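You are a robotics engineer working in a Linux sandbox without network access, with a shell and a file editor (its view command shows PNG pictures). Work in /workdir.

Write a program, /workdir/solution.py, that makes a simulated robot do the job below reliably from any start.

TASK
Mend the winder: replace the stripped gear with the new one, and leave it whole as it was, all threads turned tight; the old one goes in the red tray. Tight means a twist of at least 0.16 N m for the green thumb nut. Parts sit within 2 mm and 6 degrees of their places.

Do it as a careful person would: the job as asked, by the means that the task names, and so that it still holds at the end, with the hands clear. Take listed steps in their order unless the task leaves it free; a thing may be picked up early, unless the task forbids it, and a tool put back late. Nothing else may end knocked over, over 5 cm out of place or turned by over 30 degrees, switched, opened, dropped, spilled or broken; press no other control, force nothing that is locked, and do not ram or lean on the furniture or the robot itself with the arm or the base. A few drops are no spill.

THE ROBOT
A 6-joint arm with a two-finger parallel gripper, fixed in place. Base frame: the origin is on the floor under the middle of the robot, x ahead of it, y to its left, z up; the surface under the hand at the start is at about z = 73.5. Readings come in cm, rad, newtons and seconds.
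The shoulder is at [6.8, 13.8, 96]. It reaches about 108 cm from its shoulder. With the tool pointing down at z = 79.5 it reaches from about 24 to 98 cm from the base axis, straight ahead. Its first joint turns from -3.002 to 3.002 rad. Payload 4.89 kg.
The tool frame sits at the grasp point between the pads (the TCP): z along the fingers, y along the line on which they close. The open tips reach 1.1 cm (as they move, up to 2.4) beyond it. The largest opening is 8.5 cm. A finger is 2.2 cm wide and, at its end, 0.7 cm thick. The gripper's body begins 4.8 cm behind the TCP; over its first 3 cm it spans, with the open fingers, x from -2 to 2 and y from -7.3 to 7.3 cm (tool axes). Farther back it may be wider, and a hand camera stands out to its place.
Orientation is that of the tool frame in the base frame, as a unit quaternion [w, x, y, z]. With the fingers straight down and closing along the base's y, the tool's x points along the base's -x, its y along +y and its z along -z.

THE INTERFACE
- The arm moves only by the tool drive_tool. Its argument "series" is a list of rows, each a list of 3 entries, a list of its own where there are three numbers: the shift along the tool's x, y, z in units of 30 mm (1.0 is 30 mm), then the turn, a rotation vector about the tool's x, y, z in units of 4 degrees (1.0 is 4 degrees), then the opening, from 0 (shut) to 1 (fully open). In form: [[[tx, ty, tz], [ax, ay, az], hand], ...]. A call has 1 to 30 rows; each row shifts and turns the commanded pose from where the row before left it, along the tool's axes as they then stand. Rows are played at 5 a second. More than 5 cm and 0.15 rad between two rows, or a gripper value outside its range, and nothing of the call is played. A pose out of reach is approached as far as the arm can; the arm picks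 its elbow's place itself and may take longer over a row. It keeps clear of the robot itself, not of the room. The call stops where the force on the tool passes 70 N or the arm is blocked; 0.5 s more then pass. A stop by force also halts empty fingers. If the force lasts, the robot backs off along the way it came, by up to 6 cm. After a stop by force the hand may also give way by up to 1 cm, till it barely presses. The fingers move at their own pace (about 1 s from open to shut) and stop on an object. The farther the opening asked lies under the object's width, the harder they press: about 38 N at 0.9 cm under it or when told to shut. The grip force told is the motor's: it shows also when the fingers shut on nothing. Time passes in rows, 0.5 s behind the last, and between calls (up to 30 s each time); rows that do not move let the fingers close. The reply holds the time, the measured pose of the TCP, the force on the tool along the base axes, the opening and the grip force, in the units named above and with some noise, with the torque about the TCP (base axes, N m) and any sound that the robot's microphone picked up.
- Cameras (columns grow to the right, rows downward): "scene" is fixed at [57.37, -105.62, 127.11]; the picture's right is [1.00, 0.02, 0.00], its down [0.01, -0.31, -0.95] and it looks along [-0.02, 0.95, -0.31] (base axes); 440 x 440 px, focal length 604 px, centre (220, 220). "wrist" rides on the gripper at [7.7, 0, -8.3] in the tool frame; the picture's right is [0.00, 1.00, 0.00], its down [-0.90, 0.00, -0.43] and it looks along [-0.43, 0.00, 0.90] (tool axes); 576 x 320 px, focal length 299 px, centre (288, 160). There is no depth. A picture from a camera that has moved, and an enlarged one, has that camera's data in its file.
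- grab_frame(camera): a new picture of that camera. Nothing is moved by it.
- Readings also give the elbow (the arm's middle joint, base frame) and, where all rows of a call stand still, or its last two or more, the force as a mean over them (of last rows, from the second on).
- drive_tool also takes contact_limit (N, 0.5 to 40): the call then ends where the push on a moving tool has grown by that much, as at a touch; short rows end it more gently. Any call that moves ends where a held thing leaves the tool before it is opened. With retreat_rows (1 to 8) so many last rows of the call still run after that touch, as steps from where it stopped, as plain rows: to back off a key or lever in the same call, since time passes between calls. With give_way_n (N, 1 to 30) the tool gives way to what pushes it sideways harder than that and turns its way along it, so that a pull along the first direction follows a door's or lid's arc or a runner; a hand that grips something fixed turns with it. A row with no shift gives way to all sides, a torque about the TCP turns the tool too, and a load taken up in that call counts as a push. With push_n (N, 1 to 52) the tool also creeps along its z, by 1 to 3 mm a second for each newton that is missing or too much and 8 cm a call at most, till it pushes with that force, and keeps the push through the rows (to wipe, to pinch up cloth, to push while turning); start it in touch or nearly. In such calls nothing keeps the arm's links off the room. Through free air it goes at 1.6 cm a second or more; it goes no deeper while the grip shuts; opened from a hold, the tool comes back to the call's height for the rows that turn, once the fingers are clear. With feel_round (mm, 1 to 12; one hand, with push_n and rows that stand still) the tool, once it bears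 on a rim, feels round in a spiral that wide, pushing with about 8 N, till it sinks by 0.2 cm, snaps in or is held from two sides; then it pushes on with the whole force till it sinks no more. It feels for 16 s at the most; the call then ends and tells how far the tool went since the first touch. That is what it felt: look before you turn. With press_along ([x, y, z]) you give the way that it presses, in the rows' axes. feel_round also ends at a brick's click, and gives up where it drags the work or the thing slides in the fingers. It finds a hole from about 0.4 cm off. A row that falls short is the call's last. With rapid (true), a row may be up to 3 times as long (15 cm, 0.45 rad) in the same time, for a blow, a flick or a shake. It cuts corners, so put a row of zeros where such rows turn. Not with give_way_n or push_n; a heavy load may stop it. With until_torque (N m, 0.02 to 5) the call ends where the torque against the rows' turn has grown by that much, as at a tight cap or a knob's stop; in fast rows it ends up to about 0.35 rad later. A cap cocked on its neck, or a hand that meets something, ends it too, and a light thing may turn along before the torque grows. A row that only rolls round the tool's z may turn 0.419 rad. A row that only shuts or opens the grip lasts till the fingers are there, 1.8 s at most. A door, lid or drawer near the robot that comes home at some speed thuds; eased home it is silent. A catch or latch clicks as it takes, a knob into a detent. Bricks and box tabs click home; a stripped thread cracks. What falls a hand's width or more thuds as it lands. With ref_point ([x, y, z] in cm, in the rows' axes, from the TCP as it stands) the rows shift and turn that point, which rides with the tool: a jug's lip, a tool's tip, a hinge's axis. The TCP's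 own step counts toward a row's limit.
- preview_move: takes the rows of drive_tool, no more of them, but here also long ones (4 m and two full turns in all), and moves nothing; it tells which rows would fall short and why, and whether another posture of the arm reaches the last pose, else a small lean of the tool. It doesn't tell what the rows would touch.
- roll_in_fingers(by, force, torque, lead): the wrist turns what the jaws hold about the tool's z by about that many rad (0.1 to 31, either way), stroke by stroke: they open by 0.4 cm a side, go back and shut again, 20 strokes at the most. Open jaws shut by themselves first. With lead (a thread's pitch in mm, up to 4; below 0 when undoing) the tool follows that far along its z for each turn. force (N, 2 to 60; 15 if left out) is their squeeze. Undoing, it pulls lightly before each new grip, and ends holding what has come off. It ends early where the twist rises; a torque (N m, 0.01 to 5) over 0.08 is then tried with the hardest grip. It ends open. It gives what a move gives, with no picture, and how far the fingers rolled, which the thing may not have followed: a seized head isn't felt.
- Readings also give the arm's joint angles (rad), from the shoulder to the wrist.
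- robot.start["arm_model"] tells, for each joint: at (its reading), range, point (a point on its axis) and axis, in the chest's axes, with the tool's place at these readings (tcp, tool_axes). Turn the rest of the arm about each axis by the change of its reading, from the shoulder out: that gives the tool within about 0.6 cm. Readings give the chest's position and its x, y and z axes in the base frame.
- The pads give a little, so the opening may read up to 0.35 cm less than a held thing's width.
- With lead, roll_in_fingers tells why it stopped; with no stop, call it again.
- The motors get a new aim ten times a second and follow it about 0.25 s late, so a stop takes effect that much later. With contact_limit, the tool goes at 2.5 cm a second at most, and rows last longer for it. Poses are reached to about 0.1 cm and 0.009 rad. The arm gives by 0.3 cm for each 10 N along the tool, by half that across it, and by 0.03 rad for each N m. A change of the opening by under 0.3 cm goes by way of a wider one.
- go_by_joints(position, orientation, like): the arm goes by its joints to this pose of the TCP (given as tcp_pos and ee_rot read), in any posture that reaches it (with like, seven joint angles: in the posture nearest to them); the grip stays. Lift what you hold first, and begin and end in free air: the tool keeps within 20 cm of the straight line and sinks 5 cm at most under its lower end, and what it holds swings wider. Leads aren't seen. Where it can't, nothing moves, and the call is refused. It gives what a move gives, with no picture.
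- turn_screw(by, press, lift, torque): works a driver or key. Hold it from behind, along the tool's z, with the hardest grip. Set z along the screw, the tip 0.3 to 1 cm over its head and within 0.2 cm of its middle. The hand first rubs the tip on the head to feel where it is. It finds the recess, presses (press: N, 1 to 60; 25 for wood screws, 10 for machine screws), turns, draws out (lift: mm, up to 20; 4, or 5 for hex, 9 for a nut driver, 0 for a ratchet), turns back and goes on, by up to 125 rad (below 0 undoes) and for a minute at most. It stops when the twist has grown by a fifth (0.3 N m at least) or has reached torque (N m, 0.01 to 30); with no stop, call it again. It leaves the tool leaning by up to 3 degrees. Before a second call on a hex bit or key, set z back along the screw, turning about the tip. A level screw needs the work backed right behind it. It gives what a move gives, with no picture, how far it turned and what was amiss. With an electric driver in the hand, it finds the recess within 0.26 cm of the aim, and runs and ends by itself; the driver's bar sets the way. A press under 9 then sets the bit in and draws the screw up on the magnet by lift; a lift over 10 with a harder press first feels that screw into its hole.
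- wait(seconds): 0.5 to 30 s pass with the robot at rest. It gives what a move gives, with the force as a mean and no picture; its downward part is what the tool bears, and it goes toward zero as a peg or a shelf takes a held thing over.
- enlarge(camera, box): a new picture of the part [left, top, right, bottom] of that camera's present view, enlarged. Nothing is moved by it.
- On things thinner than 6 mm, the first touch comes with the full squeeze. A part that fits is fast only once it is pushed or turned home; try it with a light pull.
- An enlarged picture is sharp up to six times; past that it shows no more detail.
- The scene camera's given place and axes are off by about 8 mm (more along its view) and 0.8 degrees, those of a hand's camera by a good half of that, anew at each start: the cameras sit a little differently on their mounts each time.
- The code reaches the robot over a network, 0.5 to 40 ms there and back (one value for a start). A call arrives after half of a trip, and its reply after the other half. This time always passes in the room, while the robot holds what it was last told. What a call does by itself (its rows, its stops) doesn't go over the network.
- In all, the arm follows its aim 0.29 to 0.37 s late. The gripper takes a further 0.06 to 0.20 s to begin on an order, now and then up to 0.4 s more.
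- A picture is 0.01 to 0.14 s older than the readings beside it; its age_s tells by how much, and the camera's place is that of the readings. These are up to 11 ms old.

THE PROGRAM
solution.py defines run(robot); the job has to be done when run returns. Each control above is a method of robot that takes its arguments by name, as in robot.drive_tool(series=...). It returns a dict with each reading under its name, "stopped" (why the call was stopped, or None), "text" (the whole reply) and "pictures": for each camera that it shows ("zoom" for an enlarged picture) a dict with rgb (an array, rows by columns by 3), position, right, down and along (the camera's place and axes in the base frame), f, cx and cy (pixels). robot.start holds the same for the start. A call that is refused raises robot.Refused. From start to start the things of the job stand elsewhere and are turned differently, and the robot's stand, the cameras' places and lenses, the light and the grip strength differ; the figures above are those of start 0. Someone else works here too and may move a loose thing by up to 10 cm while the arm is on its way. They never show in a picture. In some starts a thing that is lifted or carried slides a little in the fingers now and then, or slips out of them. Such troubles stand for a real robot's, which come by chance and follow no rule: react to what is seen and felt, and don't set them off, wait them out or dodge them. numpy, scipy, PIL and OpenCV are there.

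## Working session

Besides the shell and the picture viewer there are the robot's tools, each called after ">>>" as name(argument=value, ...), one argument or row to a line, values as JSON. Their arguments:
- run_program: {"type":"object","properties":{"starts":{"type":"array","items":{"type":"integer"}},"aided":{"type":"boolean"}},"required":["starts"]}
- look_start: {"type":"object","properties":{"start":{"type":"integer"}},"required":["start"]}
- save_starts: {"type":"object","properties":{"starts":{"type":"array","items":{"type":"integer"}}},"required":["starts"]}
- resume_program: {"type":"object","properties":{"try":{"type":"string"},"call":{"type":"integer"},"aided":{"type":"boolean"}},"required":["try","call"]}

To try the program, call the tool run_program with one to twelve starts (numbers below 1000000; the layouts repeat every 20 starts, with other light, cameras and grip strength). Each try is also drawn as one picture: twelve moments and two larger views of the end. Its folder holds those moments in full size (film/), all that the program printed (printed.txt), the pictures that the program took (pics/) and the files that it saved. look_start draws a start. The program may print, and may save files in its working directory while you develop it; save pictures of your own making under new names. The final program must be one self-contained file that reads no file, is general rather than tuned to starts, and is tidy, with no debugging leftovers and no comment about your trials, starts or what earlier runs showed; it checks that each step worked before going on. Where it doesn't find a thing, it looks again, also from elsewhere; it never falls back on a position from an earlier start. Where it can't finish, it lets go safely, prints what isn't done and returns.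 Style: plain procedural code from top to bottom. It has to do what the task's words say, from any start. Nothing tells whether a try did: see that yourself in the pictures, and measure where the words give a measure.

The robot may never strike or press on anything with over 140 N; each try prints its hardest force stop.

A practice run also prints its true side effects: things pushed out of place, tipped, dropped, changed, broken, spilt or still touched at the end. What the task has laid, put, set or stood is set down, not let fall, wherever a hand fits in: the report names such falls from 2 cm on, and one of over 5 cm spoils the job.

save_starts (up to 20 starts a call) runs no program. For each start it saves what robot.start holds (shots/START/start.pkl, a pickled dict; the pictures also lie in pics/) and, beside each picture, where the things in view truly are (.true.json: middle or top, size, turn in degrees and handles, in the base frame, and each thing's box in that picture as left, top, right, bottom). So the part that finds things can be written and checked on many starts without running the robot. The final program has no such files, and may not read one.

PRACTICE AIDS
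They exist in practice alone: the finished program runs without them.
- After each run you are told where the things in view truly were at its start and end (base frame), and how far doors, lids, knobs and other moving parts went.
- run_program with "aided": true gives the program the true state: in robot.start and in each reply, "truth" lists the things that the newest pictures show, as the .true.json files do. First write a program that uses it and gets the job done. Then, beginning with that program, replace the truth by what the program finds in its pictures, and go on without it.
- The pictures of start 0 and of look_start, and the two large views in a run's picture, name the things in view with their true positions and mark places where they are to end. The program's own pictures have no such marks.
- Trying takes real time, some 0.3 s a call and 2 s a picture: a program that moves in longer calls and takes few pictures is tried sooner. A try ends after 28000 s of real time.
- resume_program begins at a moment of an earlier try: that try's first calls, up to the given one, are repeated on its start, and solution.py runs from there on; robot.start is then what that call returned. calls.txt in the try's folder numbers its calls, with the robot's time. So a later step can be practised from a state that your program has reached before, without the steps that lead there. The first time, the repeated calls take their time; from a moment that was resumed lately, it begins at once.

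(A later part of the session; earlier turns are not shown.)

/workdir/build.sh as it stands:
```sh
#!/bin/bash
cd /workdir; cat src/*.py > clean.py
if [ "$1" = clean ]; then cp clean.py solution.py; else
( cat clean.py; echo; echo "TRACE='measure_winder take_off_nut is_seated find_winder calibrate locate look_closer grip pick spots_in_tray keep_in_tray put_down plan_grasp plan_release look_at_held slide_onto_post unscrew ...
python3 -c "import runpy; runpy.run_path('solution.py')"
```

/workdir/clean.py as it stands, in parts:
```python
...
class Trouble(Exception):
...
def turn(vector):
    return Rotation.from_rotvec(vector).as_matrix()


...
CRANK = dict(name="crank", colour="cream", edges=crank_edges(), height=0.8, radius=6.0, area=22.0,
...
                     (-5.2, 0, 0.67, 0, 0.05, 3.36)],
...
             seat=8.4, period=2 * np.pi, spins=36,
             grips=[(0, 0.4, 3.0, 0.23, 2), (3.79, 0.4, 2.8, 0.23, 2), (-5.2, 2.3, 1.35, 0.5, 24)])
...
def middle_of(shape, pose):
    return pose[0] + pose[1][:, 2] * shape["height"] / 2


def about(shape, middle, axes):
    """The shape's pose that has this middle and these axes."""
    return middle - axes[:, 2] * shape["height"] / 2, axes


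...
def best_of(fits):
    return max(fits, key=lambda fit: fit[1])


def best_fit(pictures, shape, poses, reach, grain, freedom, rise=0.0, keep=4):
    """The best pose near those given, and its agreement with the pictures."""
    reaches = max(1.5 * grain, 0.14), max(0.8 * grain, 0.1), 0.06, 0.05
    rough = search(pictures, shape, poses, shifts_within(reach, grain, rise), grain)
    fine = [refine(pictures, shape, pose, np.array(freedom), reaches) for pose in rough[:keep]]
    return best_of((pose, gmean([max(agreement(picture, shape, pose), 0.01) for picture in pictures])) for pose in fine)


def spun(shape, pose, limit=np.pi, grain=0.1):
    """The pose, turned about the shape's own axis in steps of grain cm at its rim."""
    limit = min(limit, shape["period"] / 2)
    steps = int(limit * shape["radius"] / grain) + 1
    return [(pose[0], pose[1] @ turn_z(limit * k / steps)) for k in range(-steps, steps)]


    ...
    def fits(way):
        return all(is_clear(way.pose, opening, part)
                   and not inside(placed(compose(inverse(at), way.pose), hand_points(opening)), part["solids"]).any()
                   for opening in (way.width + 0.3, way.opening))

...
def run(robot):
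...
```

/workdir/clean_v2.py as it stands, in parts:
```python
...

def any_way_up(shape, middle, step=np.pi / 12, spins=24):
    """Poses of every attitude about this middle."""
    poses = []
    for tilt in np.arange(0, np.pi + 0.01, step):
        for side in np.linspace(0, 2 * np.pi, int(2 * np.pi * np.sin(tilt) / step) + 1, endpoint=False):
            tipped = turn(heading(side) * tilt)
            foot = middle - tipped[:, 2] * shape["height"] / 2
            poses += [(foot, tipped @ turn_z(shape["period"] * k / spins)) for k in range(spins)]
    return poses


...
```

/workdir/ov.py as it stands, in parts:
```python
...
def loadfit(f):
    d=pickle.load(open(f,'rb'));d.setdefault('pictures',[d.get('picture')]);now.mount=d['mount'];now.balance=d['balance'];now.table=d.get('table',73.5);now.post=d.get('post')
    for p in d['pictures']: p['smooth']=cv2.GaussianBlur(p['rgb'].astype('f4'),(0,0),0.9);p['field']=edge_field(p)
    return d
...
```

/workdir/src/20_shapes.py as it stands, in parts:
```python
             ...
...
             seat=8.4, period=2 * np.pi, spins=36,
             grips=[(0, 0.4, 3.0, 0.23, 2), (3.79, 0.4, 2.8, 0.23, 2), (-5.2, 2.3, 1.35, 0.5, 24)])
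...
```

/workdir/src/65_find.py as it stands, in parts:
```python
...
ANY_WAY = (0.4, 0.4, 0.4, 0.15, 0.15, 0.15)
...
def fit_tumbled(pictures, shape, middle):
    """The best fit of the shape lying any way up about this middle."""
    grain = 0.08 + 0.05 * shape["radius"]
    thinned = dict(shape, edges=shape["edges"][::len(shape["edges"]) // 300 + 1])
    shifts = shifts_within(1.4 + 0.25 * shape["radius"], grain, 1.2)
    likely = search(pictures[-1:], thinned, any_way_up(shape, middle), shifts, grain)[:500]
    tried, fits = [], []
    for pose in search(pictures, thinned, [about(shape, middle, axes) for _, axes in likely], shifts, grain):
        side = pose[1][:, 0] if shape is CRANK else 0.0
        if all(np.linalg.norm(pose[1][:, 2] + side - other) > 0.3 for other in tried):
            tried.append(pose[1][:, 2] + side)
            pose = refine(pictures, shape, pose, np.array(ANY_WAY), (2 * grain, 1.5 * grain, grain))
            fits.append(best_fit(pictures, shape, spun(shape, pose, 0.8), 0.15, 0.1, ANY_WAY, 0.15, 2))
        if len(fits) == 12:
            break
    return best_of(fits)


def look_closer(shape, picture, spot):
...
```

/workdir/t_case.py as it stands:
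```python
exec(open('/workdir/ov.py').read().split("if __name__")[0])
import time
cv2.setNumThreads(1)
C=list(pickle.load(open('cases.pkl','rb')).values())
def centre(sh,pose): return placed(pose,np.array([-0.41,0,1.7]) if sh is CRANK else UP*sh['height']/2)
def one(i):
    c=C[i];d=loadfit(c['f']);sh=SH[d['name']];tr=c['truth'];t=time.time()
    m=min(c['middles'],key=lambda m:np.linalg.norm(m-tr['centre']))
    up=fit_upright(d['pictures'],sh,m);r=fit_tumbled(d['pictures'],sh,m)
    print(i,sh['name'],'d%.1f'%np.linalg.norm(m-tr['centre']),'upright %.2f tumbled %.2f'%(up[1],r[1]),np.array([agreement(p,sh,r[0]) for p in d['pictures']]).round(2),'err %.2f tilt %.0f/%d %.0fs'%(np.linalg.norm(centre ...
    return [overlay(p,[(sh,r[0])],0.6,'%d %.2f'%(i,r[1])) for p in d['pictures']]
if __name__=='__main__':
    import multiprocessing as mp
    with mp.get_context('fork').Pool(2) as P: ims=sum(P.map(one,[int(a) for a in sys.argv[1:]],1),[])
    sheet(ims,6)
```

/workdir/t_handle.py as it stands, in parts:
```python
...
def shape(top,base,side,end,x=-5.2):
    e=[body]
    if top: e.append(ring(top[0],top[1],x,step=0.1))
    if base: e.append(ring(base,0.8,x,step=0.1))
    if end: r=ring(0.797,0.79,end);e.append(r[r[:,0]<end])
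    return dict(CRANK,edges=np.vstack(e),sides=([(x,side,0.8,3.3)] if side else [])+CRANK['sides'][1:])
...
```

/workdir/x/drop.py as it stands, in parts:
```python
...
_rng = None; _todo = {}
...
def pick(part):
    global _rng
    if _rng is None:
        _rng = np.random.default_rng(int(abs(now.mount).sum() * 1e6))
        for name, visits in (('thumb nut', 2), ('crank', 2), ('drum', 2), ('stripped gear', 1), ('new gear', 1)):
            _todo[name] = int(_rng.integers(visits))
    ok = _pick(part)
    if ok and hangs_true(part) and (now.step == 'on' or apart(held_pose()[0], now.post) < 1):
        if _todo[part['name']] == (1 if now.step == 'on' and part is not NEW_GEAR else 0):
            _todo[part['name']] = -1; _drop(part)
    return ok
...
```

```bash
cd /workdir && python3 - <<'E' | cut -c1-130
exec(open('/workdir/t_case.py').read().split("if __name__==")[0])
import cProfile,pstats
c=C[29];d=loadfit(c['f'])
cProfile.run("fit_tumbled(d['pictures'],CRANK,c['middles'][0])",'/tmp/p');pstats.Stats('/tmp/p').sort_stats('cumtime').print_stats(22)
E
```

```text
Mon Dec 21 21:16:39 2026    /tmp/p

         5990828 function calls (5989631 primitive calls) in 85.926 seconds

   Ordered by: cumulative time
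   List reduced from 364 to 22 due to restriction <22>

   ncalls  tottime  percall  cumtime  percall filename:lineno(function)
        1    0.000    0.000   85.926   85.926 {built-in method builtins.exec}
        1    0.001    0.001   85.926   85.926 <string>:1(<module>)
        1    0.019    0.019   85.926   85.926 <string>:790(fit_tumbled)
       14    0.252    0.018   78.241    5.589 <string>:411(search)
     8552    0.230    0.000   77.591    0.009 {built-in method builtins.sum}
    20456    0.166    0.000   77.361    0.004 <string>:416(<genexpr>)
    11904    2.556    0.000   77.196    0.006 <string>:396(shifted_agreements)
    12372    0.605    0.000   44.212    0.004 <string>:345(visible_edges)
       12    0.001    0.000   36.071    3.006 <string>:461(best_fit)
    12372    7.584    0.001   34.643    0.003 <string>:335(facing_edges)
    11904   24.204    0.002   24.204    0.002 {matchTemplate}
    12372    3.225    0.000   14.447    0.001 <string>:323(outlines)
    16024    9.791    0.001   11.170    0.001 <string>:256(inside)
    12372    1.951    0.000    8.289    0.001 <string>:309(in_sight)
    74148    2.837    0.000    7.620    0.000 <string>:129(line)
       36    0.012    0.000    6.773    0.188 <string>:445(refine)
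    37868    2.846    0.000    6.100    0.000 <string>:287(project)
    12372    1.526    0.000    5.521    0.000 <string>:350(drawn)
    50748    1.287    0.000    4.961    0.000 <string>:281(camera_of)
```

```bash
cd /workdir && python3 - <<'E'
def sub(f,a,b):
    s=open(f).read(); assert s.count(a)==1,(f,a,s.count(a)); open(f,'w').write(s.replace(a,b))
sub('src/65_find.py','''            fits.append(best_fit(pictures, shape, spun(shape, pose, 0.8), 0.15, 0.1, ANY_WAY, 0.15, 2))
        if len(fits) == 12:''','''            poses = spun(shape, pose, 1.3 / shape["radius"])
            fits.append(best_fit(pictures, shape, poses, 0.15, 0.1, ANY_WAY, rise=0.15, keep=2))
        if len(fits) == 10:''')
sub('src/65_find.py','grain)[:500]','grain)[:400]')
sub('src/20_shapes.py','spins=36','spins=24')
sub('x/drop.py','''            _todo[name] = int(_rng.integers(visits))''','''            _todo[name] = int(_rng.integers(visits)) if name in ('crank', 'drum') or _rng.random() < 0.3 else -1''')
E
./build.sh x/drop.py; python3 t_case.py 18 29 58 71 30 35 60 67; cat t_plan.py | head -30
```

```text
29 crank d1.5 upright 0.29 tumbled 0.75 [0.72 0.74 0.78] err 0.10 tilt 90/90 43s
18 crank d1.2 upright 0.46 tumbled 0.93 [0.9  0.94 0.96] err 0.16 tilt 175/175 43s
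58 crank d1.4 upright 0.29 tumbled 0.69 [0.68 0.6  0.79] err 0.38 tilt 98/90 39s
71 crank d1.5 upright 0.38 tumbled 0.84 [0.82 0.83 0.85] err 0.09 tilt 46/45 40s
30 crank d1.5 upright 0.29 tumbled 0.77 [0.76 0.74 0.79] err 0.09 tilt 91/90 29s
35 crank d2.9 upright 0.28 tumbled 0.73 [0.68 0.69 0.82] err 0.29 tilt 95/90 29s
60 crank d1.2 upright 0.29 tumbled 0.57 [0.55 0.55 0.62] err 0.68 tilt 106/90 31s
67 crank d1.5 upright 0.29 tumbled 0.71 [0.76 0.66 0.72] err 0.25 tilt 95/90 30s
exec(open('/workdir/ov.py').read().split("if __name__")[0])
import time
now.table=73.5;now.post=np.array([60,0,73.5]);now.key=-np.pi/4;now.plate=(now.post,turn_z(now.key));now.front=np.pi/4;now.facing=np.pi/8;now.held=None
in_reach=lambda p:True
def rep(part):
    t=time.time();w=plan_grasp(part)
    if w is None: print(part['name'],'NONE');return
    at=now.places[part['name']];g=compose(inverse(w.pose),at)
    now.grip=g;now.width=w.width
    r=plan_release(part,by_winder(0,-13))
    print(part['name'],'tilt %.0f'%np.degrees(tilt_of(at[1])),'w',w.width,'cost %.2f'%w.cost,'lean %.0f yaw %.0f slant %.0f'%tuple(np.degrees([lean_of(w.pose[1]),tool_yaw(w.pose[1]),lean_of(g[1])])),g[0],hangs_true(part),
      '| release', None if r is None else 'lean %.0f yaw %.0f tilt %.0f'%tuple(np.degrees([lean_of(r.pose[1]),tool_yaw(r.pose[1]),tilt_of(compose(r.pose,g)[1])])),'%.1fs'%(time.time()-t))
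now.places={p['name']:seat_of(p) for p in (OLD_GEAR,DRUM,CRANK,NUT)}
for p in (NUT,CRANK,DRUM,OLD_GEAR): rep(p); del now.places[p['name']]
def lying(part,rx,ry,u=5,v=-10,yaw=0.3):
    R=turn_z(yaw)@turn([np.radians(rx),np.radians(ry),0]);p=by_winder(u,v);p=p-UP*(lowest_of(part,(0,R)));now.places={part['name']:(p,R)};rep(part)
for part,cases in ((NUT,[(0,0),(90,0),(180,0)]),(DRUM,[(0,0),(15,0),(90,0),(157,0),(180,0)]),(NEW_GEAR,[(0,0),(10,0),(35,0),(145,0)]),(CRANK,[(0,0),(0,10),(15,0),(90,0),(103,0),(0,164),(0,196)])):
    for c in cases:
        for yaw in (0.3,2.0): lying(part,*c,yaw=yaw)
for part in (NUT,DRUM,NEW_GEAR,CRANK):
    now.places={part['name']:(by_winder(7,-4.9-part['radius']*0-(part['radius'] if part is not CRANK else 1.6)),turn_z(now.key))};rep(part)
```

```bash
cd /workdir && python3 - <<'E'
def sub(f,a,b):
    s=open(f).read(); assert s.count(a)==1,(f,a,s.count(a)); open(f,'w').write(s.replace(a,b))
sub('src/65_find.py','''            break
    return best_of(fits)
''','''            break
    pose = best_of(fits)[0]
    rocked = [about(shape, middle_of(shape, pose), pose[1] @ turn(angle * axis))
              for axis in np.eye(3) for angle in np.arange(-0.3, 0.31, 0.05)]
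    return best_of(fits + [best_fit(pictures, shape, rocked, 0.3, 0.1, ANY_WAY, rise=0.3)])
''')
E
./build.sh x/drop.py; python3 t_case.py 58 35 60 67 55 0;  python3 t_plan.py | grep crank
```

```text
35 crank d2.9 upright 0.28 tumbled 0.76 [0.72 0.73 0.82] err 0.14 tilt 90/90 26s
58 crank d1.4 upright 0.29 tumbled 0.72 [0.72 0.69 0.76] err 0.17 tilt 90/90 26s
67 crank d1.5 upright 0.29 tumbled 0.73 [0.82 0.65 0.73] err 0.14 tilt 90/90 26s
60 crank d1.2 upright 0.29 tumbled 0.75 [0.76 0.68 0.81] err 0.15 tilt 91/90 26s
0 thumb nut d0.3 upright 0.21 tumbled 0.62 [0.62 0.59 0.64] err 0.07 tilt 89/90 10s
55 drum d1.4 upright 0.17 tumbled 0.59 [0.66 0.68 0.45] err 0.16 tilt 90/90 18sTraceback (most recent call last):
  File "/workdir/t_plan.py", line 14, in <module>
    for p in (NUT,CRANK,DRUM,OLD_GEAR): rep(p); del now.places[p['name']]
                                        ~~~^^^
  File "/workdir/t_plan.py", line 10, in rep
    r=plan_release(part,by_winder(0,-13))
  File "<string>", line 958, in plan_release
  File "<string>", line 276, in lowest_of
TypeError: 'int' object is not subscriptable
```

```bash
cd /workdir && wc -l src/*.py && cat build.sh && cat src/00_head.py src/10_geom.py src/20_shapes.py
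```

```text
   44 src/00_head.py
   74 src/10_geom.py
  160 src/20_shapes.py
  207 src/30_match.py
   84 src/40_arm.py
   78 src/50_look.py
  109 src/60_winder.py
  139 src/65_find.py
   70 src/70_plan.py
  206 src/80_parts.py
  105 src/90_run.py
 1276 total
#!/bin/bash
cd /workdir; cat src/*.py > clean.py
if [ "$1" = clean ]; then cp clean.py solution.py; else
( cat clean.py; echo; echo "TRACE='measure_winder take_off_nut is_seated find_winder calibrate locate look_closer grip pick spots_in_tray keep_in_tray put_down plan_grasp plan_release look_at_held slide_onto_post unscrew_nut screw_on_nut bring_over_post take_off put_on put_in_tray put_on_nut check_all give_up'.split()"; cat debug.py; [ -n "$1" ] && cat "$1" ) > solution.py; fi
python3 -c "import runpy; runpy.run_path('solution.py')"
"""Mends the string winder.

The hand camera finds the winder and is calibrated on the holes in its base plate. The thumb nut,
the crank and the drum are taken off the post and set on the table, and the stripped gear goes in
the red tray. Then the new gear, the drum, the crank and the nut go on, and the nut is tightened.
A loose part is looked at just before it is gripped, in the fingers, and where it was put. One that
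has slipped out is searched for, picked up however it lies, and stood upright again.

Lengths are in cm and angles in rad. A pose is a pair of a place and a matrix of axes.
"""
from itertools import product
from types import SimpleNamespace

import cv2
import numpy as np
from scipy.optimize import least_squares
from scipy.spatial.transform import Rotation
from scipy.stats import gmean

UP = np.array([0.0, 0.0, 1.0])
FULL_OPENING = 8.5
CAMERA_PLACE = np.array([7.7, 0.0, -8.24])
CAMERA_AXES = np.array([[0.0, -0.90283, -0.43], [1.0, 0.0, 0.0], [0.0, -0.43, 0.90283]])
CAMERA_FOCUS, CAMERA_CENTRE = 299.0, np.array([288.0, 160.0])
FAINT_EDGE = 3.0
LIKELY, SURE = 0.48, 0.67
TABLE_TINT = np.array([0.88, 1.0, 1.11])

TABLE_ABOUT = 73.5
POST_TIP = 10.5
CARRY_HEIGHT = 12.8
SURVEY_HEIGHT = 46.0
PITCH_MM = 1.25
NUT_TORQUE = 0.25
MOST_LEAN = 0.9
TRIES = 8

now = SimpleNamespace()


class Trouble(Exception):
    """The job cannot go on."""


# ---------------------------------------------------------------- geometry (cm, rad)

def turn_z(angle):
    return Rotation.from_euler("z", angle).as_matrix()


def turn(vector):
    return Rotation.from_rotvec(vector).as_matrix()


def turn_between(R0, R1):
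    """The rotation vector, in R0's own axes, that leads from R0 to R1."""
    return Rotation.from_matrix(R0.T @ R1).as_rotvec()


def wrap(angle, period=2 * np.pi):
    return (angle + period / 2) % period - period / 2


def heading(angle):
    return np.array([np.cos(angle), np.sin(angle), 0.0])


def yaw_of(R):
    return np.arctan2(R[1, 0], R[0, 0])


def tilt_of(R):
    return np.arccos(np.clip(R[2, 2], -1, 1))


def lean_of(R):
    """How far a tool with these axes is from pointing straight down."""
    return np.pi - tilt_of(R)


def bearing_of(point):
    return np.arctan2(point[1], point[0])


def apart(a, b):
    """The level distance between two points."""
    return np.linalg.norm((a - b)[:2])


def at_height(point, z):
    return np.array([point[0], point[1], z])


def tool_down(yaw):
    """Fingers down, with the hand camera looking along the heading yaw."""
    return turn_z(yaw) @ np.diag([-1.0, 1.0, -1.0])


def tool_yaw(R):
    return np.arctan2(-R[0, 1], R[1, 1])


def compose(a, b):
    return a[0] + a[1] @ b[0], a[1] @ b[1]


def inverse(a):
    return -a[1].T @ a[0], a[1].T


def placed(pose, points):
    return pose[0] + points @ pose[1].T


def nudged(pose, change):
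    return pose[0] + change[:3], turn(change[3:6]) @ pose[1]


# ---------------------------------------------------------------- shapes of the things and the hand
# A shape has its origin in the middle of its foot. Its edges are rows of point and direction;
# its solids are rows of x, y, half length, half width (0: round), bottom and top; its round sides
# are rows of x, radius, bottom and top.

def ring(radius, z, x=0.0, y=0.0, step=0.15):
    a = np.linspace(0, 2 * np.pi, max(10, int(2 * np.pi * radius / step)), endpoint=False)
    return np.c_[x + radius * np.cos(a), y + radius * np.sin(a), z + 0 * a, -np.sin(a), np.cos(a), 0 * a]


def line(a, b, step=0.15):
    length = np.linalg.norm(np.subtract(b, a))
    along, n = np.subtract(b, a) / length, max(1, int(length / step))
    return np.append(a, along) + np.outer((np.arange(n) + 0.5) * length / n, np.append(along, [0, 0, 0]))


def frame(half_x, half_y, z, x=0.0, corner=0.1, step=0.15):
    sides = []
    for s in (-1, 1):
        sides.append(line((x - half_x + corner, s * half_y, z), (x + half_x - corner, s * half_y, z), step))
        sides.append(line((x + s * half_x, corner - half_y, z), (x + s * half_x, half_y - corner, z), step))
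    return np.vstack(sides)


def repeated(edges, count):
    turns = [turn_z(2 * np.pi * k / count) for k in range(count)]
    return np.vstack([np.c_[edges[:, :3] @ R.T, edges[:, 3:] @ R.T] for R in turns])


def gear_edges():
    edges = [ring(0.46, 0.0), ring(1.245, 1.98), frame(0.69, 0.69, 2.5, step=0.08), ring(0.535, 2.6)]
    for z in (0.0, 0.8):
        tooth = np.vstack([line((2.75, -0.186, z), (3.18, -0.095, z), 0.2),
                           line((2.75, 0.186, z), (3.18, 0.095, z), 0.2),
                           line((3.22, -0.05, z), (3.22, 0.05, z))])
        edges += [repeated(tooth, 24), repeated(ring(0.385, z, 1.906), 8)]
    return np.vstack(edges)


def drum_edges():
    return np.vstack([ring(2.09, z) for z in (0.03, 0.76, 2.88, 3.35)]
                     + [frame(0.7, 0.7, z, step=0.06) for z in (3.4, 3.9)]
                     + [frame(0.76, 0.76, 0.0, step=0.08), ring(0.54, 4.0, step=0.1)])


def crank_edges():
    edges = [ring(0.67, 3.4, -5.2, step=0.1)]
    for z in (0.03, 0.79):
        boss, weight, end = ring(1.487, z), ring(1.385, z, 3.79), ring(0.797, z, -5.2)
        edges += [boss[abs(boss[:, 1]) > 0.9], weight[(abs(weight[:, 1]) > 0.9) | (weight[:, 0] > 4)],
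                  end[end[:, 0] < -5.2], frame(0.76, 0.76, z, step=0.08)]
        for y in (-0.797, 0.797):
            edges += [line((-5.0, y, z), (-1.4, y, z)), line((1.4, y, z), (2.55, y, z))]
    return np.vstack(edges)


def nut_edges():
    a = np.radians([-28, 0, 28])
    edges = [ring(radius, z, step=0.08) for radius, z in ((0.57, 1.5), (0.425, 1.5), (0.83, 0.0), (0.425, 0.0))]
    for z in (0.36, 1.5):
        flute = np.c_[1.6 - 0.42 * np.cos(a), 0.42 * np.sin(a), z + 0 * a, np.sin(a), np.cos(a), 0 * a]
        rib = np.r_[1.285 * heading(np.pi / 12) + z * UP, heading(7 * np.pi / 12)]
        edges.append(repeated(np.vstack([flute, rib]), 12))
    return np.vstack(edges)


def plate_edges():
    holes = [ring(0.272, 0.7, x, y) for x in range(-4, 12) for y in (-3.6, 3.6)]
    screws = [ring(0.35, 0.75, x, y, 0.1) for x in (-5.2, 12.5) for y in (-3.4, 3.4)]
    return np.vstack(holes + screws + [frame(9.83, 4.37, 0.7, 3.645, 0.5, 0.25)])


# A part's seat is how high over the table its foot sits on the winder, and its period the turn
# after which it looks the same; a search tries so many spins within it. Its grips, the usual one
# first, are round places: x, z, width, how far the fingertips go past that point, and from how
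# many sides the fingers can come.
NUT = dict(name="thumb nut", colour="green", edges=nut_edges(), height=1.5, radius=1.3, area=5.3,
           solids=[(0, 0, 1.17, 0, 0.4, 1.44), (0, 0, 0.8, 0, 0.02, 1.44)],
           sides=[(0, 1.28, 0.36, 1.5), (0, 0.83, 0, 0.36)],
           seat=9.3, period=np.pi / 6, spins=4, grips=[(0, 0.9, 2.6, 0.6, 24)])
CRANK = dict(name="crank", colour="cream", edges=crank_edges(), height=0.8, radius=6.0, area=22.0,
             solids=[(0, 0, 1.46, 0, 0.05, 0.74), (3.79, 0, 1.36, 0, 0.05, 0.74), (-0.85, 0, 4.35, 0.77, 0.05, 0.74),
                     (-5.2, 0, 0.67, 0, 0.05, 3.36)],
             sides=[(-5.2, 0.71, 0.8, 3.3), (0, 1.49, 0, 0.8), (3.79, 1.39, 0, 0.8)],
             seat=8.4, period=2 * np.pi, spins=24,
             grips=[(0, 0.4, 3.0, 0.23, 2), (3.79, 0.4, 2.8, 0.23, 2), (-5.2, 2.3, 1.35, 0.5, 24)])
DRUM = dict(name="drum", colour="slate", edges=drum_edges(), height=4.0, radius=2.1, area=13.8,
            solids=[(0, 0, 2.06, 0, 0.05, 0.72), (0, 0, 1.55, 0, 0.05, 3), (0, 0, 2.06, 0, 2.9, 3.31),
                    (0, 0, 0.68, 0.68, 0.05, 3.86)],
            sides=[(0, 2.09, 0.03, 0.76), (0, 2.09, 2.88, 3.35), (0, 1.6, 0.76, 2.88)],
            seat=5.0, period=np.pi / 2, spins=6, grips=[(0, 1.8, 4.2, 1.55, 24)])
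NEW_GEAR = dict(name="new gear", colour="purple", edges=gear_edges(), height=2.6, radius=3.2, area=30.0,
                solids=[(0, 0, 3.15, 0, 0.03, 0.77), (0, 0, 1.2, 0, 0.03, 1.93), (0, 0, 0.66, 0.66, 0.03, 2.45)],
                sides=[(0, 1.245, 0.8, 1.98)],
                seat=3.0, period=np.pi / 2, spins=16,
                grips=[(0, 1.4, 2.46, 0.4, 24), (0, 0.4, 6.4, 0.23, 24)])
OLD_GEAR = dict(NEW_GEAR, name="stripped gear", colour="olive")
TRAY = dict(name="red tray", colour="red", height=2.8, radius=8.5, area=170.0, period=np.pi, floor=0.4, sides=[],
            edges=np.vstack([frame(6.47 - rim, 5.47 - rim, 2.78, corner=1.2) for rim in (0, 0.33)]),
            solids=[(0, 0, 6.42, 5.42, 0, 0.35), (-6.2, 0, 0.22, 5.42, 0, 2.7), (6.2, 0, 0.22, 5.42, 0, 2.7),
                    (0, -5.2, 6.42, 0.22, 0, 2.7), (0, 5.2, 6.42, 0.22, 0, 2.7)])
LOOSE = (NUT, CRANK, DRUM, OLD_GEAR, NEW_GEAR, TRAY)

# The base plate, with its origin under the post and its x toward the motor.
PLATE = dict(name="winder", edges=plate_edges(), height=1.4, radius=10.0, period=2 * np.pi, sides=[],
             solids=[(0, 0, 3.2, 0, 3, 3.8), (0, 0, 2.1, 0, 3, 8.4), (0, 0, 1.4, 0, 8, 10.8),
                     (-0.4, 0, 5.6, 1.2, 8.4, 9.2), (8, 0, 5.2, 1.6, 0.7, 3.8)])
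BARE_WINDER = [(3.645, 0, 9.9, 4.45, 0, 0.7), (4.9, 0, 1.9, 1.8, 0, 4.1), (9.7, 0, 2.9, 1.4, 0, 4.4),
               (0, 0, 1.0, 0, 0, 3.0), (0, 0, 0.4, 0, 0, POST_TIP)]


def tip_reach(opening):
    """How far the fingertips stand beyond the TCP; they swing on 5.75 cm links."""
    return np.sqrt(5.75 ** 2 - (opening / 2 - 0.55) ** 2) - 3.3


def finger_solids(opening):
    tip, half = tip_reach(opening), opening / 2
    return [row for s in (-1, 1) for row in (
        (0, s * (half + 0.33), 1.2, 0.42, tip - 4.0, tip + 0.05),
        (0, s * (half + 1.0), 0.9, 0.55, tip - 4.0, tip - 0.4),
        (0, s * (half + 1.8), 1.9, 1.7, -6.0, tip - 3.6),
        (0, s * 4.4, 1.9, 2.9, -9.0, -3.3))]


def hand_points(opening):
    """Points all over the fingers, the gripper's body, the camera and the wrist, in the tool's frame."""
    body = [(0, 0, 2.0, 4.0, -10, -4.8), (2.25, 0, 7.55, 2.2, -11.5, -8.0), (0, 0, 4.5, 4.5, -26, -11.5)]
    points = []
    for x, y, half_x, half_y, bottom, top in finger_solids(opening) + body:
        step = 0.5 if half_y < 1 else 1.1
        spans = [np.linspace(a, b, int((b - a) / step) + 2)
                 for a, b in ((x - half_x, x + half_x), (y - half_y, y + half_y), (bottom, top))]
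        points.append(np.stack(np.meshgrid(*spans), -1).reshape(-1, 3))
    return np.vstack(points)


def inside(points, solids, margin=0.0):
    """Which points lie within the solids, once these are widened by the margin."""
    hit = np.zeros(points.shape[:-1], bool)
    for x, y, half_x, half_y, bottom, top in solids:
        dx, dy, z = abs(points[..., 0] - x), abs(points[..., 1] - y), points[..., 2]
        within = (dx < half_x + margin) & (dy < half_y + margin) if half_y else dx * dx + dy * dy < (half_x + margin) ** 2
        hit |= within & (z > bottom) & (z < top)
    return hit


def middle_of(shape, pose):
    return pose[0] + pose[1][:, 2] * shape["height"] / 2


def about(shape, middle, axes):
    """The shape's pose that has this middle and these axes."""
    return middle - axes[:, 2] * shape["height"] / 2, axes


def lowest_of(shape, pose):
    return min(pose[0][2], placed(pose, shape["edges"][:, :3])[:, 2].min())
```

```bash
cd /workdir && cat src/30_match.py src/40_arm.py
```

```text
# ---------------------------------------------------------------- matching shapes to pictures

def camera_of(picture, mount=None):
    """Place and axes (right, down, along) of the hand camera when it took the picture."""
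    mount = now.mount if mount is None else mount
    return compose(picture["tool"], (CAMERA_PLACE + mount[:3], turn(mount[3:]) @ CAMERA_AXES))


def project(picture, points, mount=None):
    place, axes = camera_of(picture, mount)
    seen = (points - place) @ axes
    return picture["centre"] + picture["f"] * seen[..., :2] / np.maximum(seen[..., 2:], 0.1)


def point_at(picture, pixel, z):
    """The point at height z that this pixel shows."""
    place, axes = camera_of(picture)
    ray = (pixel - picture["centre"]) / picture["f"] @ axes[:, :2].T + axes[:, 2]
    return place + ray * (z - place[2]) / np.minimum(ray[..., 2:], -1e-3)


def pixels_per_cm(picture, point):
    return picture["f"] / np.linalg.norm(camera_of(picture)[0] - point)


def sample(image, pixels):
    grid = (pixels - 0.5).astype(np.float32)
    return cv2.remap(image, grid[..., 0], grid[..., 1], cv2.INTER_LINEAR)


def in_sight(picture, points):
    """Which points lie in the picture and not behind the fingers."""
    pixels = project(picture, points)
    seen = ((pixels > 3) & (pixels < np.array(picture["rgb"].shape[1::-1]) - 3)).all(-1)
    eye = CAMERA_PLACE + now.mount[:3]
    rays = placed(inverse(picture["tool"]), points) - eye
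    low = seen & (rays[..., 0] < -0.5 * rays[..., 2])
    if low.any():
        length = np.linalg.norm(rays[low], axis=1, keepdims=True)
        steps = np.minimum(np.arange(6.5, 14.5, 0.2), length - 0.1) / length
        seen[low] = ~inside(eye + steps[..., None] * rays[low][:, None], finger_solids(picture["opening"])).any(1)
    return seen


def outlines(shape, eye):
    """The lines at which the shape's round sides turn away from the eye."""
    lines = []
    for x, radius, bottom, top in shape["sides"]:
        centre = np.array([x, 0.0, 0.0])
        if apart(eye, centre) > 2 * radius:
            angles = bearing_of(eye - centre) + np.arccos(radius / apart(eye, centre)) * np.array([-1, 1])
            lines += [line(centre + radius * heading(a) + bottom * UP, centre + radius * heading(a) + top * UP, 0.1)
                      for a in angles]
    return lines


def facing_edges(picture, shape, pose):
    """The points of the shape's edges and outlines that it does not hide itself."""
    eye = pose[1].T @ (camera_of(picture)[0] - pose[0])
    edges = np.vstack([shape["edges"]] + outlines(shape, eye))
    rays = eye - edges[:, :3]
    rays /= np.linalg.norm(rays, axis=1, keepdims=True)
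    steps = 0.15 * 1.23 ** np.arange(22)[:, None]
    return edges[~inside(edges[:, None, :3] + steps * rays[:, None], shape["solids"]).any(1)]


def visible_edges(picture, shape, pose):
    edges = facing_edges(picture, shape, pose)
    return edges[in_sight(picture, placed(pose, edges[:, :3]))]


def drawn(picture, edges, pose):
    """Pixels of the edge points, and the unit normals of the edges there."""
    points = placed(pose, edges[:, :3])
    pixels, ahead = project(picture, np.stack([points, points + 0.01 * edges[:, 3:] @ pose[1].T]))
    along = ahead - pixels
    return pixels, along[:, ::-1] * [1, -1] / (np.linalg.norm(along, axis=1, keepdims=True) + 1e-9)


def edge_field(picture):
    """Per pixel, the direction of the colour edge as a doubled angle, fading where it is faint."""
    smooth = picture["smooth"]
    gx, gy = cv2.Sobel(smooth, -1, 1, 0, scale=0.125), cv2.Sobel(smooth, -1, 0, 1, scale=0.125)
    xx, yy, xy = (gx * gx).sum(2), (gy * gy).sum(2), (gx * gy).sum(2)
    return np.dstack([xx - yy, 2 * xy]) / (xx + yy + FAINT_EDGE ** 2)[..., None]


def doubled(normals):
    return np.c_[normals[:, 0] ** 2 - normals[:, 1] ** 2, 2 * normals[:, 0] * normals[:, 1]]


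def agreement(picture, shape, pose):
    """From 0 to 1: how well the picture shows the shape's edges at this pose."""
    edges = visible_edges(picture, shape, pose)
    if len(edges) < 25:
        return 0.0
    pixels, normals = drawn(picture, edges, pose)
    distinct = np.unique(pixels // (0.12 * pixels_per_cm(picture, pose[0])), axis=0, return_index=True)[1]
    return float((sample(picture["field"], pixels[None])[0] * doubled(normals)).sum(1)[distinct].mean())


def shifts_within(reach, grain, rise=0.0):
    """A grid of shifts: up to reach cm to the sides, and up to rise cm up and down."""
    level, upright = (np.arange(-round(limit / grain), round(limit / grain) + 1) * grain for limit in (reach, rise))
    return np.array(list(product(level, level, upright)))


def coarse_view(picture, middle, shifts, grain):
    """The picture's edge field in cells of about the grain, with a border; and the shifts in such cells."""
    step = 0.7 * grain * pixels_per_cm(picture, middle)
    moves = np.round((project(picture, middle + shifts) - project(picture, middle)) / step).astype(int)
    border = abs(moves).max() + 1
    field = cv2.GaussianBlur(picture["field"], (0, 0), max(0.8 * step, 0.5))
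    field = cv2.resize(field, None, fx=1 / step, fy=1 / step)
    return np.pad(field, ((border, border + 1), (border, border + 1), (0, 0))), step, border, moves + border


def shifted_agreements(picture, view, shape, pose):
    """The agreement of the pose with the coarse view, for each of its shifts."""
    field, step, border, moves = view
    edges = visible_edges(picture, shape, pose)
    if not len(edges):
        return np.zeros(len(moves))
    pixels, normals = drawn(picture, edges, pose)
    cells = (pixels / step).astype(int)
    (left, top), (right, bottom) = cells.min(0), cells.max(0) + 1
    stamp = np.zeros((bottom - top, right - left, 2), np.float32)
    stamp[cells[:, 1] - top, cells[:, 0] - left] = doubled(normals)
    sums = cv2.matchTemplate(field[top:bottom + 2 * border, left:right + 2 * border], stamp, cv2.TM_CCORR)
    return sums[moves[:, 1], moves[:, 0]] / np.sqrt((stamp ** 2).sum() + 10)


def search(pictures, shape, poses, shifts, grain):
    """Tries each pose with each shift; gives the poses, each with its best shift, the best first."""
    views = [coarse_view(picture, middle_of(shape, poses[0]), shifts, grain) for picture in pictures]
    found = []
    for pose in poses:
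        scores = sum(shifted_agreements(picture, view, shape, pose) for picture, view in zip(pictures, views))
        found.append((scores.max(), (pose[0] + shifts[scores.argmax()], pose[1])))
    return [pose for _, pose in sorted(found, key=lambda entry: -entry[0])]


def edge_pairs(picture, shape, pose, reach):
    """For the shape's visible edge points, the picture's edges within reach cm across them."""
    edges = visible_edges(picture, shape, pose)
    if not len(edges):
        return np.zeros((0, 3)), np.zeros((0, 2)), np.zeros((0, 2))
    pixels, normals = drawn(picture, edges, pose)
    limit = max(reach * pixels_per_cm(picture, pose[0]), 1.6)
    across = np.arange(-limit - 0.5, limit + 0.51, 0.5)
    colours = sample(picture["smooth"], pixels[:, None] + across[:, None] * normals[:, None])
    slope = np.linalg.norm(colours[:, 2:] - colours[:, :-2], axis=2)
    peak = (slope[:, 1:-1] >= slope[:, 2:]) & (slope[:, 1:-1] > slope[:, :-2]) & (slope[:, 1:-1] > FAINT_EDGE / 2)
    merit = peak * np.sqrt(slope[:, 1:-1]) * np.exp(-(across[2:-2] / limit) ** 2)
    rows = np.flatnonzero(peak.any(1))
    k = merit[rows].argmax(1)
    before, top, after = slope[rows, k], slope[rows, k + 1], slope[rows, k + 2]
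    offset = across[k + 2] + 0.25 * (before - after) / (before - 2 * top + after)
    return edges[rows, :3], pixels[rows] + offset[:, None] * normals[rows], normals[rows]


def misfit(picture, pairs, pose, mount=None):
    points, pixels, normals = pairs
    return ((project(picture, placed(pose, points), mount) - pixels) * normals).sum(1)


def refine(pictures, shape, pose, freedom, reaches):
    """Draws the pose onto the pictures' edges; freedom says how far it may shift and turn."""
    def misfits(x):
        return np.concatenate([misfit(picture, pairs, nudged(pose, x * freedom)) for picture, pairs in views] + [x])

    change = np.zeros(6)
    for reach in reaches:
        views = [(picture, edge_pairs(picture, shape, nudged(pose, change * freedom), reach)) for picture in pictures]
        change = least_squares(misfits, change, loss="soft_l1", f_scale=0.7, max_nfev=15).x
    return nudged(pose, change * freedom)


def best_of(fits):
    return max(fits, key=lambda fit: fit[1])


def best_fit(pictures, shape, poses, reach, grain, freedom, rise=0.0, keep=4):
    """The best pose near those given, and its agreement with the pictures."""
    reaches = max(1.5 * grain, 0.14), max(0.8 * grain, 0.1), 0.06, 0.05
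    rough = search(pictures, shape, poses, shifts_within(reach, grain, rise), grain)
    fine = [refine(pictures, shape, pose, np.array(freedom), reaches) for pose in rough[:keep]]
    return best_of((pose, gmean([max(agreement(picture, shape, pose), 0.01) for picture in pictures])) for pose in fine)


def spun(shape, pose, limit=np.pi, grain=0.1):
    """The pose, turned about the shape's own axis in steps of grain cm at its rim."""
    limit = min(limit, shape["period"] / 2)
    steps = int(limit * shape["radius"] / grain) + 1
    return [(pose[0], pose[1] @ turn_z(limit * k / steps)) for k in range(-steps, steps)]


def any_way_up(shape, middle, step=np.pi / 12):
    """Poses of every attitude about this middle."""
    poses, spins = [], shape["spins"]
    for tilt in np.arange(0, np.pi + 0.01, step):
        for side in np.linspace(0, 2 * np.pi, int(2 * np.pi * np.sin(tilt) / step) + 1, endpoint=False):
            tipped = turn(heading(side) * tilt)
            poses += [about(shape, middle, tipped @ turn_z(shape["period"] * k / spins)) for k in range(spins)]
    return poses


# ---------------------------------------------------------------- moving the arm

def tool():
    w, x, y, z = now.reply["ee_rot"]
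    return np.array(now.reply["tcp_pos"], float), Rotation.from_quat([x, y, z, w]).as_matrix()


def row(shift=(0, 0, 0), rotation=(0, 0, 0)):
    return [(np.asarray(shift) / 3.0).tolist(), (np.degrees(rotation) / 4.0).tolist(), now.hand]


def drive(rows, **options):
    """Plays the rows; tells whether they ran to their end."""
    for first in range(0, len(rows), 30):
        now.reply = now.robot.drive_tool(series=rows[first:first + 30], **options)
        if now.reply["stopped"]:
            return False
    return True


def turn_to(goal):
    """The turn about the vertical to the goal, the way round that the last joint allows."""
    place, axes = tool()
    swing = wrap(bearing_of(goal[0]) - bearing_of(place))
    wrist = now.reply["joint angles"][-1] + swing
    return wrist - wrap(wrist - (tool_yaw(goal[1]) - tool_yaw(axes)))


def move(goal, step=3.0, **options):
    """Goes straight to the pose, by step cm a row, and comes to rest there."""
    place, axes = tool()
    yaw = turn_to(goal)
    lean = turn_between(turn_z(yaw) @ axes, goal[1])
    n = int(max(np.linalg.norm(goal[0] - place) / step, (abs(yaw) + np.linalg.norm(lean)) / 0.14)) + 1
    way = [turn_z(yaw * k / n) @ axes @ turn(lean * k / n) for k in range(n + 1)]
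    rows = [row(a.T @ (goal[0] - place) / n, turn_between(a, b)) for a, b in zip(way, way[1:])]
    return drive(rows + [row(), row()], **options)


def settle(goal, within=0.05):
    """Goes to the pose and corrects what the joints' friction leaves over."""
    for _ in range(5):
        if np.linalg.norm(tool()[0] - goal[0]) < within and np.linalg.norm(turn_between(tool()[1], goal[1])) < 0.009:
            return
        move(goal, 2.0)


def go_to_height(z, step=2.0, **options):
    place, axes = tool()
    return move((at_height(place, z), axes), step, **options)


def hang_of(axes):
    """How far the fingers, and what they hold, reach below the TCP with the tool turned so."""
    return 3.2 if now.held is None else max(2.4, -lowest_of(now.held, compose((np.zeros(3), axes), now.grip)))


def travel(goal, step=3.0):
    """Goes to the pose by a way that leads over the winder and all loose parts; tells whether it got there."""
    clear = now.table + CARRY_HEIGHT + max(hang_of(tool()[1]), hang_of(goal[1]))
    if tool()[0][2] < clear - 0.4 and not go_to_height(clear, step):
        return False
    if goal[0][2] >= clear:
        return move(goal, step)
    return move((at_height(goal[0], clear), goal[1]), step) and move(goal, 1.0, contact_limit=10)


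def set_opening(opening):
    now.hand = float(np.clip(opening / FULL_OPENING, 0, 1))
    if abs(now.reply["opening"] - opening) > 0.15:
        drive([row()])
        drive([row(), row()])


def in_reach(goal):
    """Whether the arm gets to the pose with a little to spare."""
    place, axes = tool()
    farther = goal[0] + 2.0 * heading(bearing_of(goal[0]))
    yaw = turn_to(goal)
    turned = turn_z(yaw) @ axes
    rows = [row(rotation=axes.T @ UP * yaw), row(turned.T @ (farther - place), turn_between(turned, goal[1]))]
    return "would fall short" not in now.robot.preview_move(series=rows)["text"]
```

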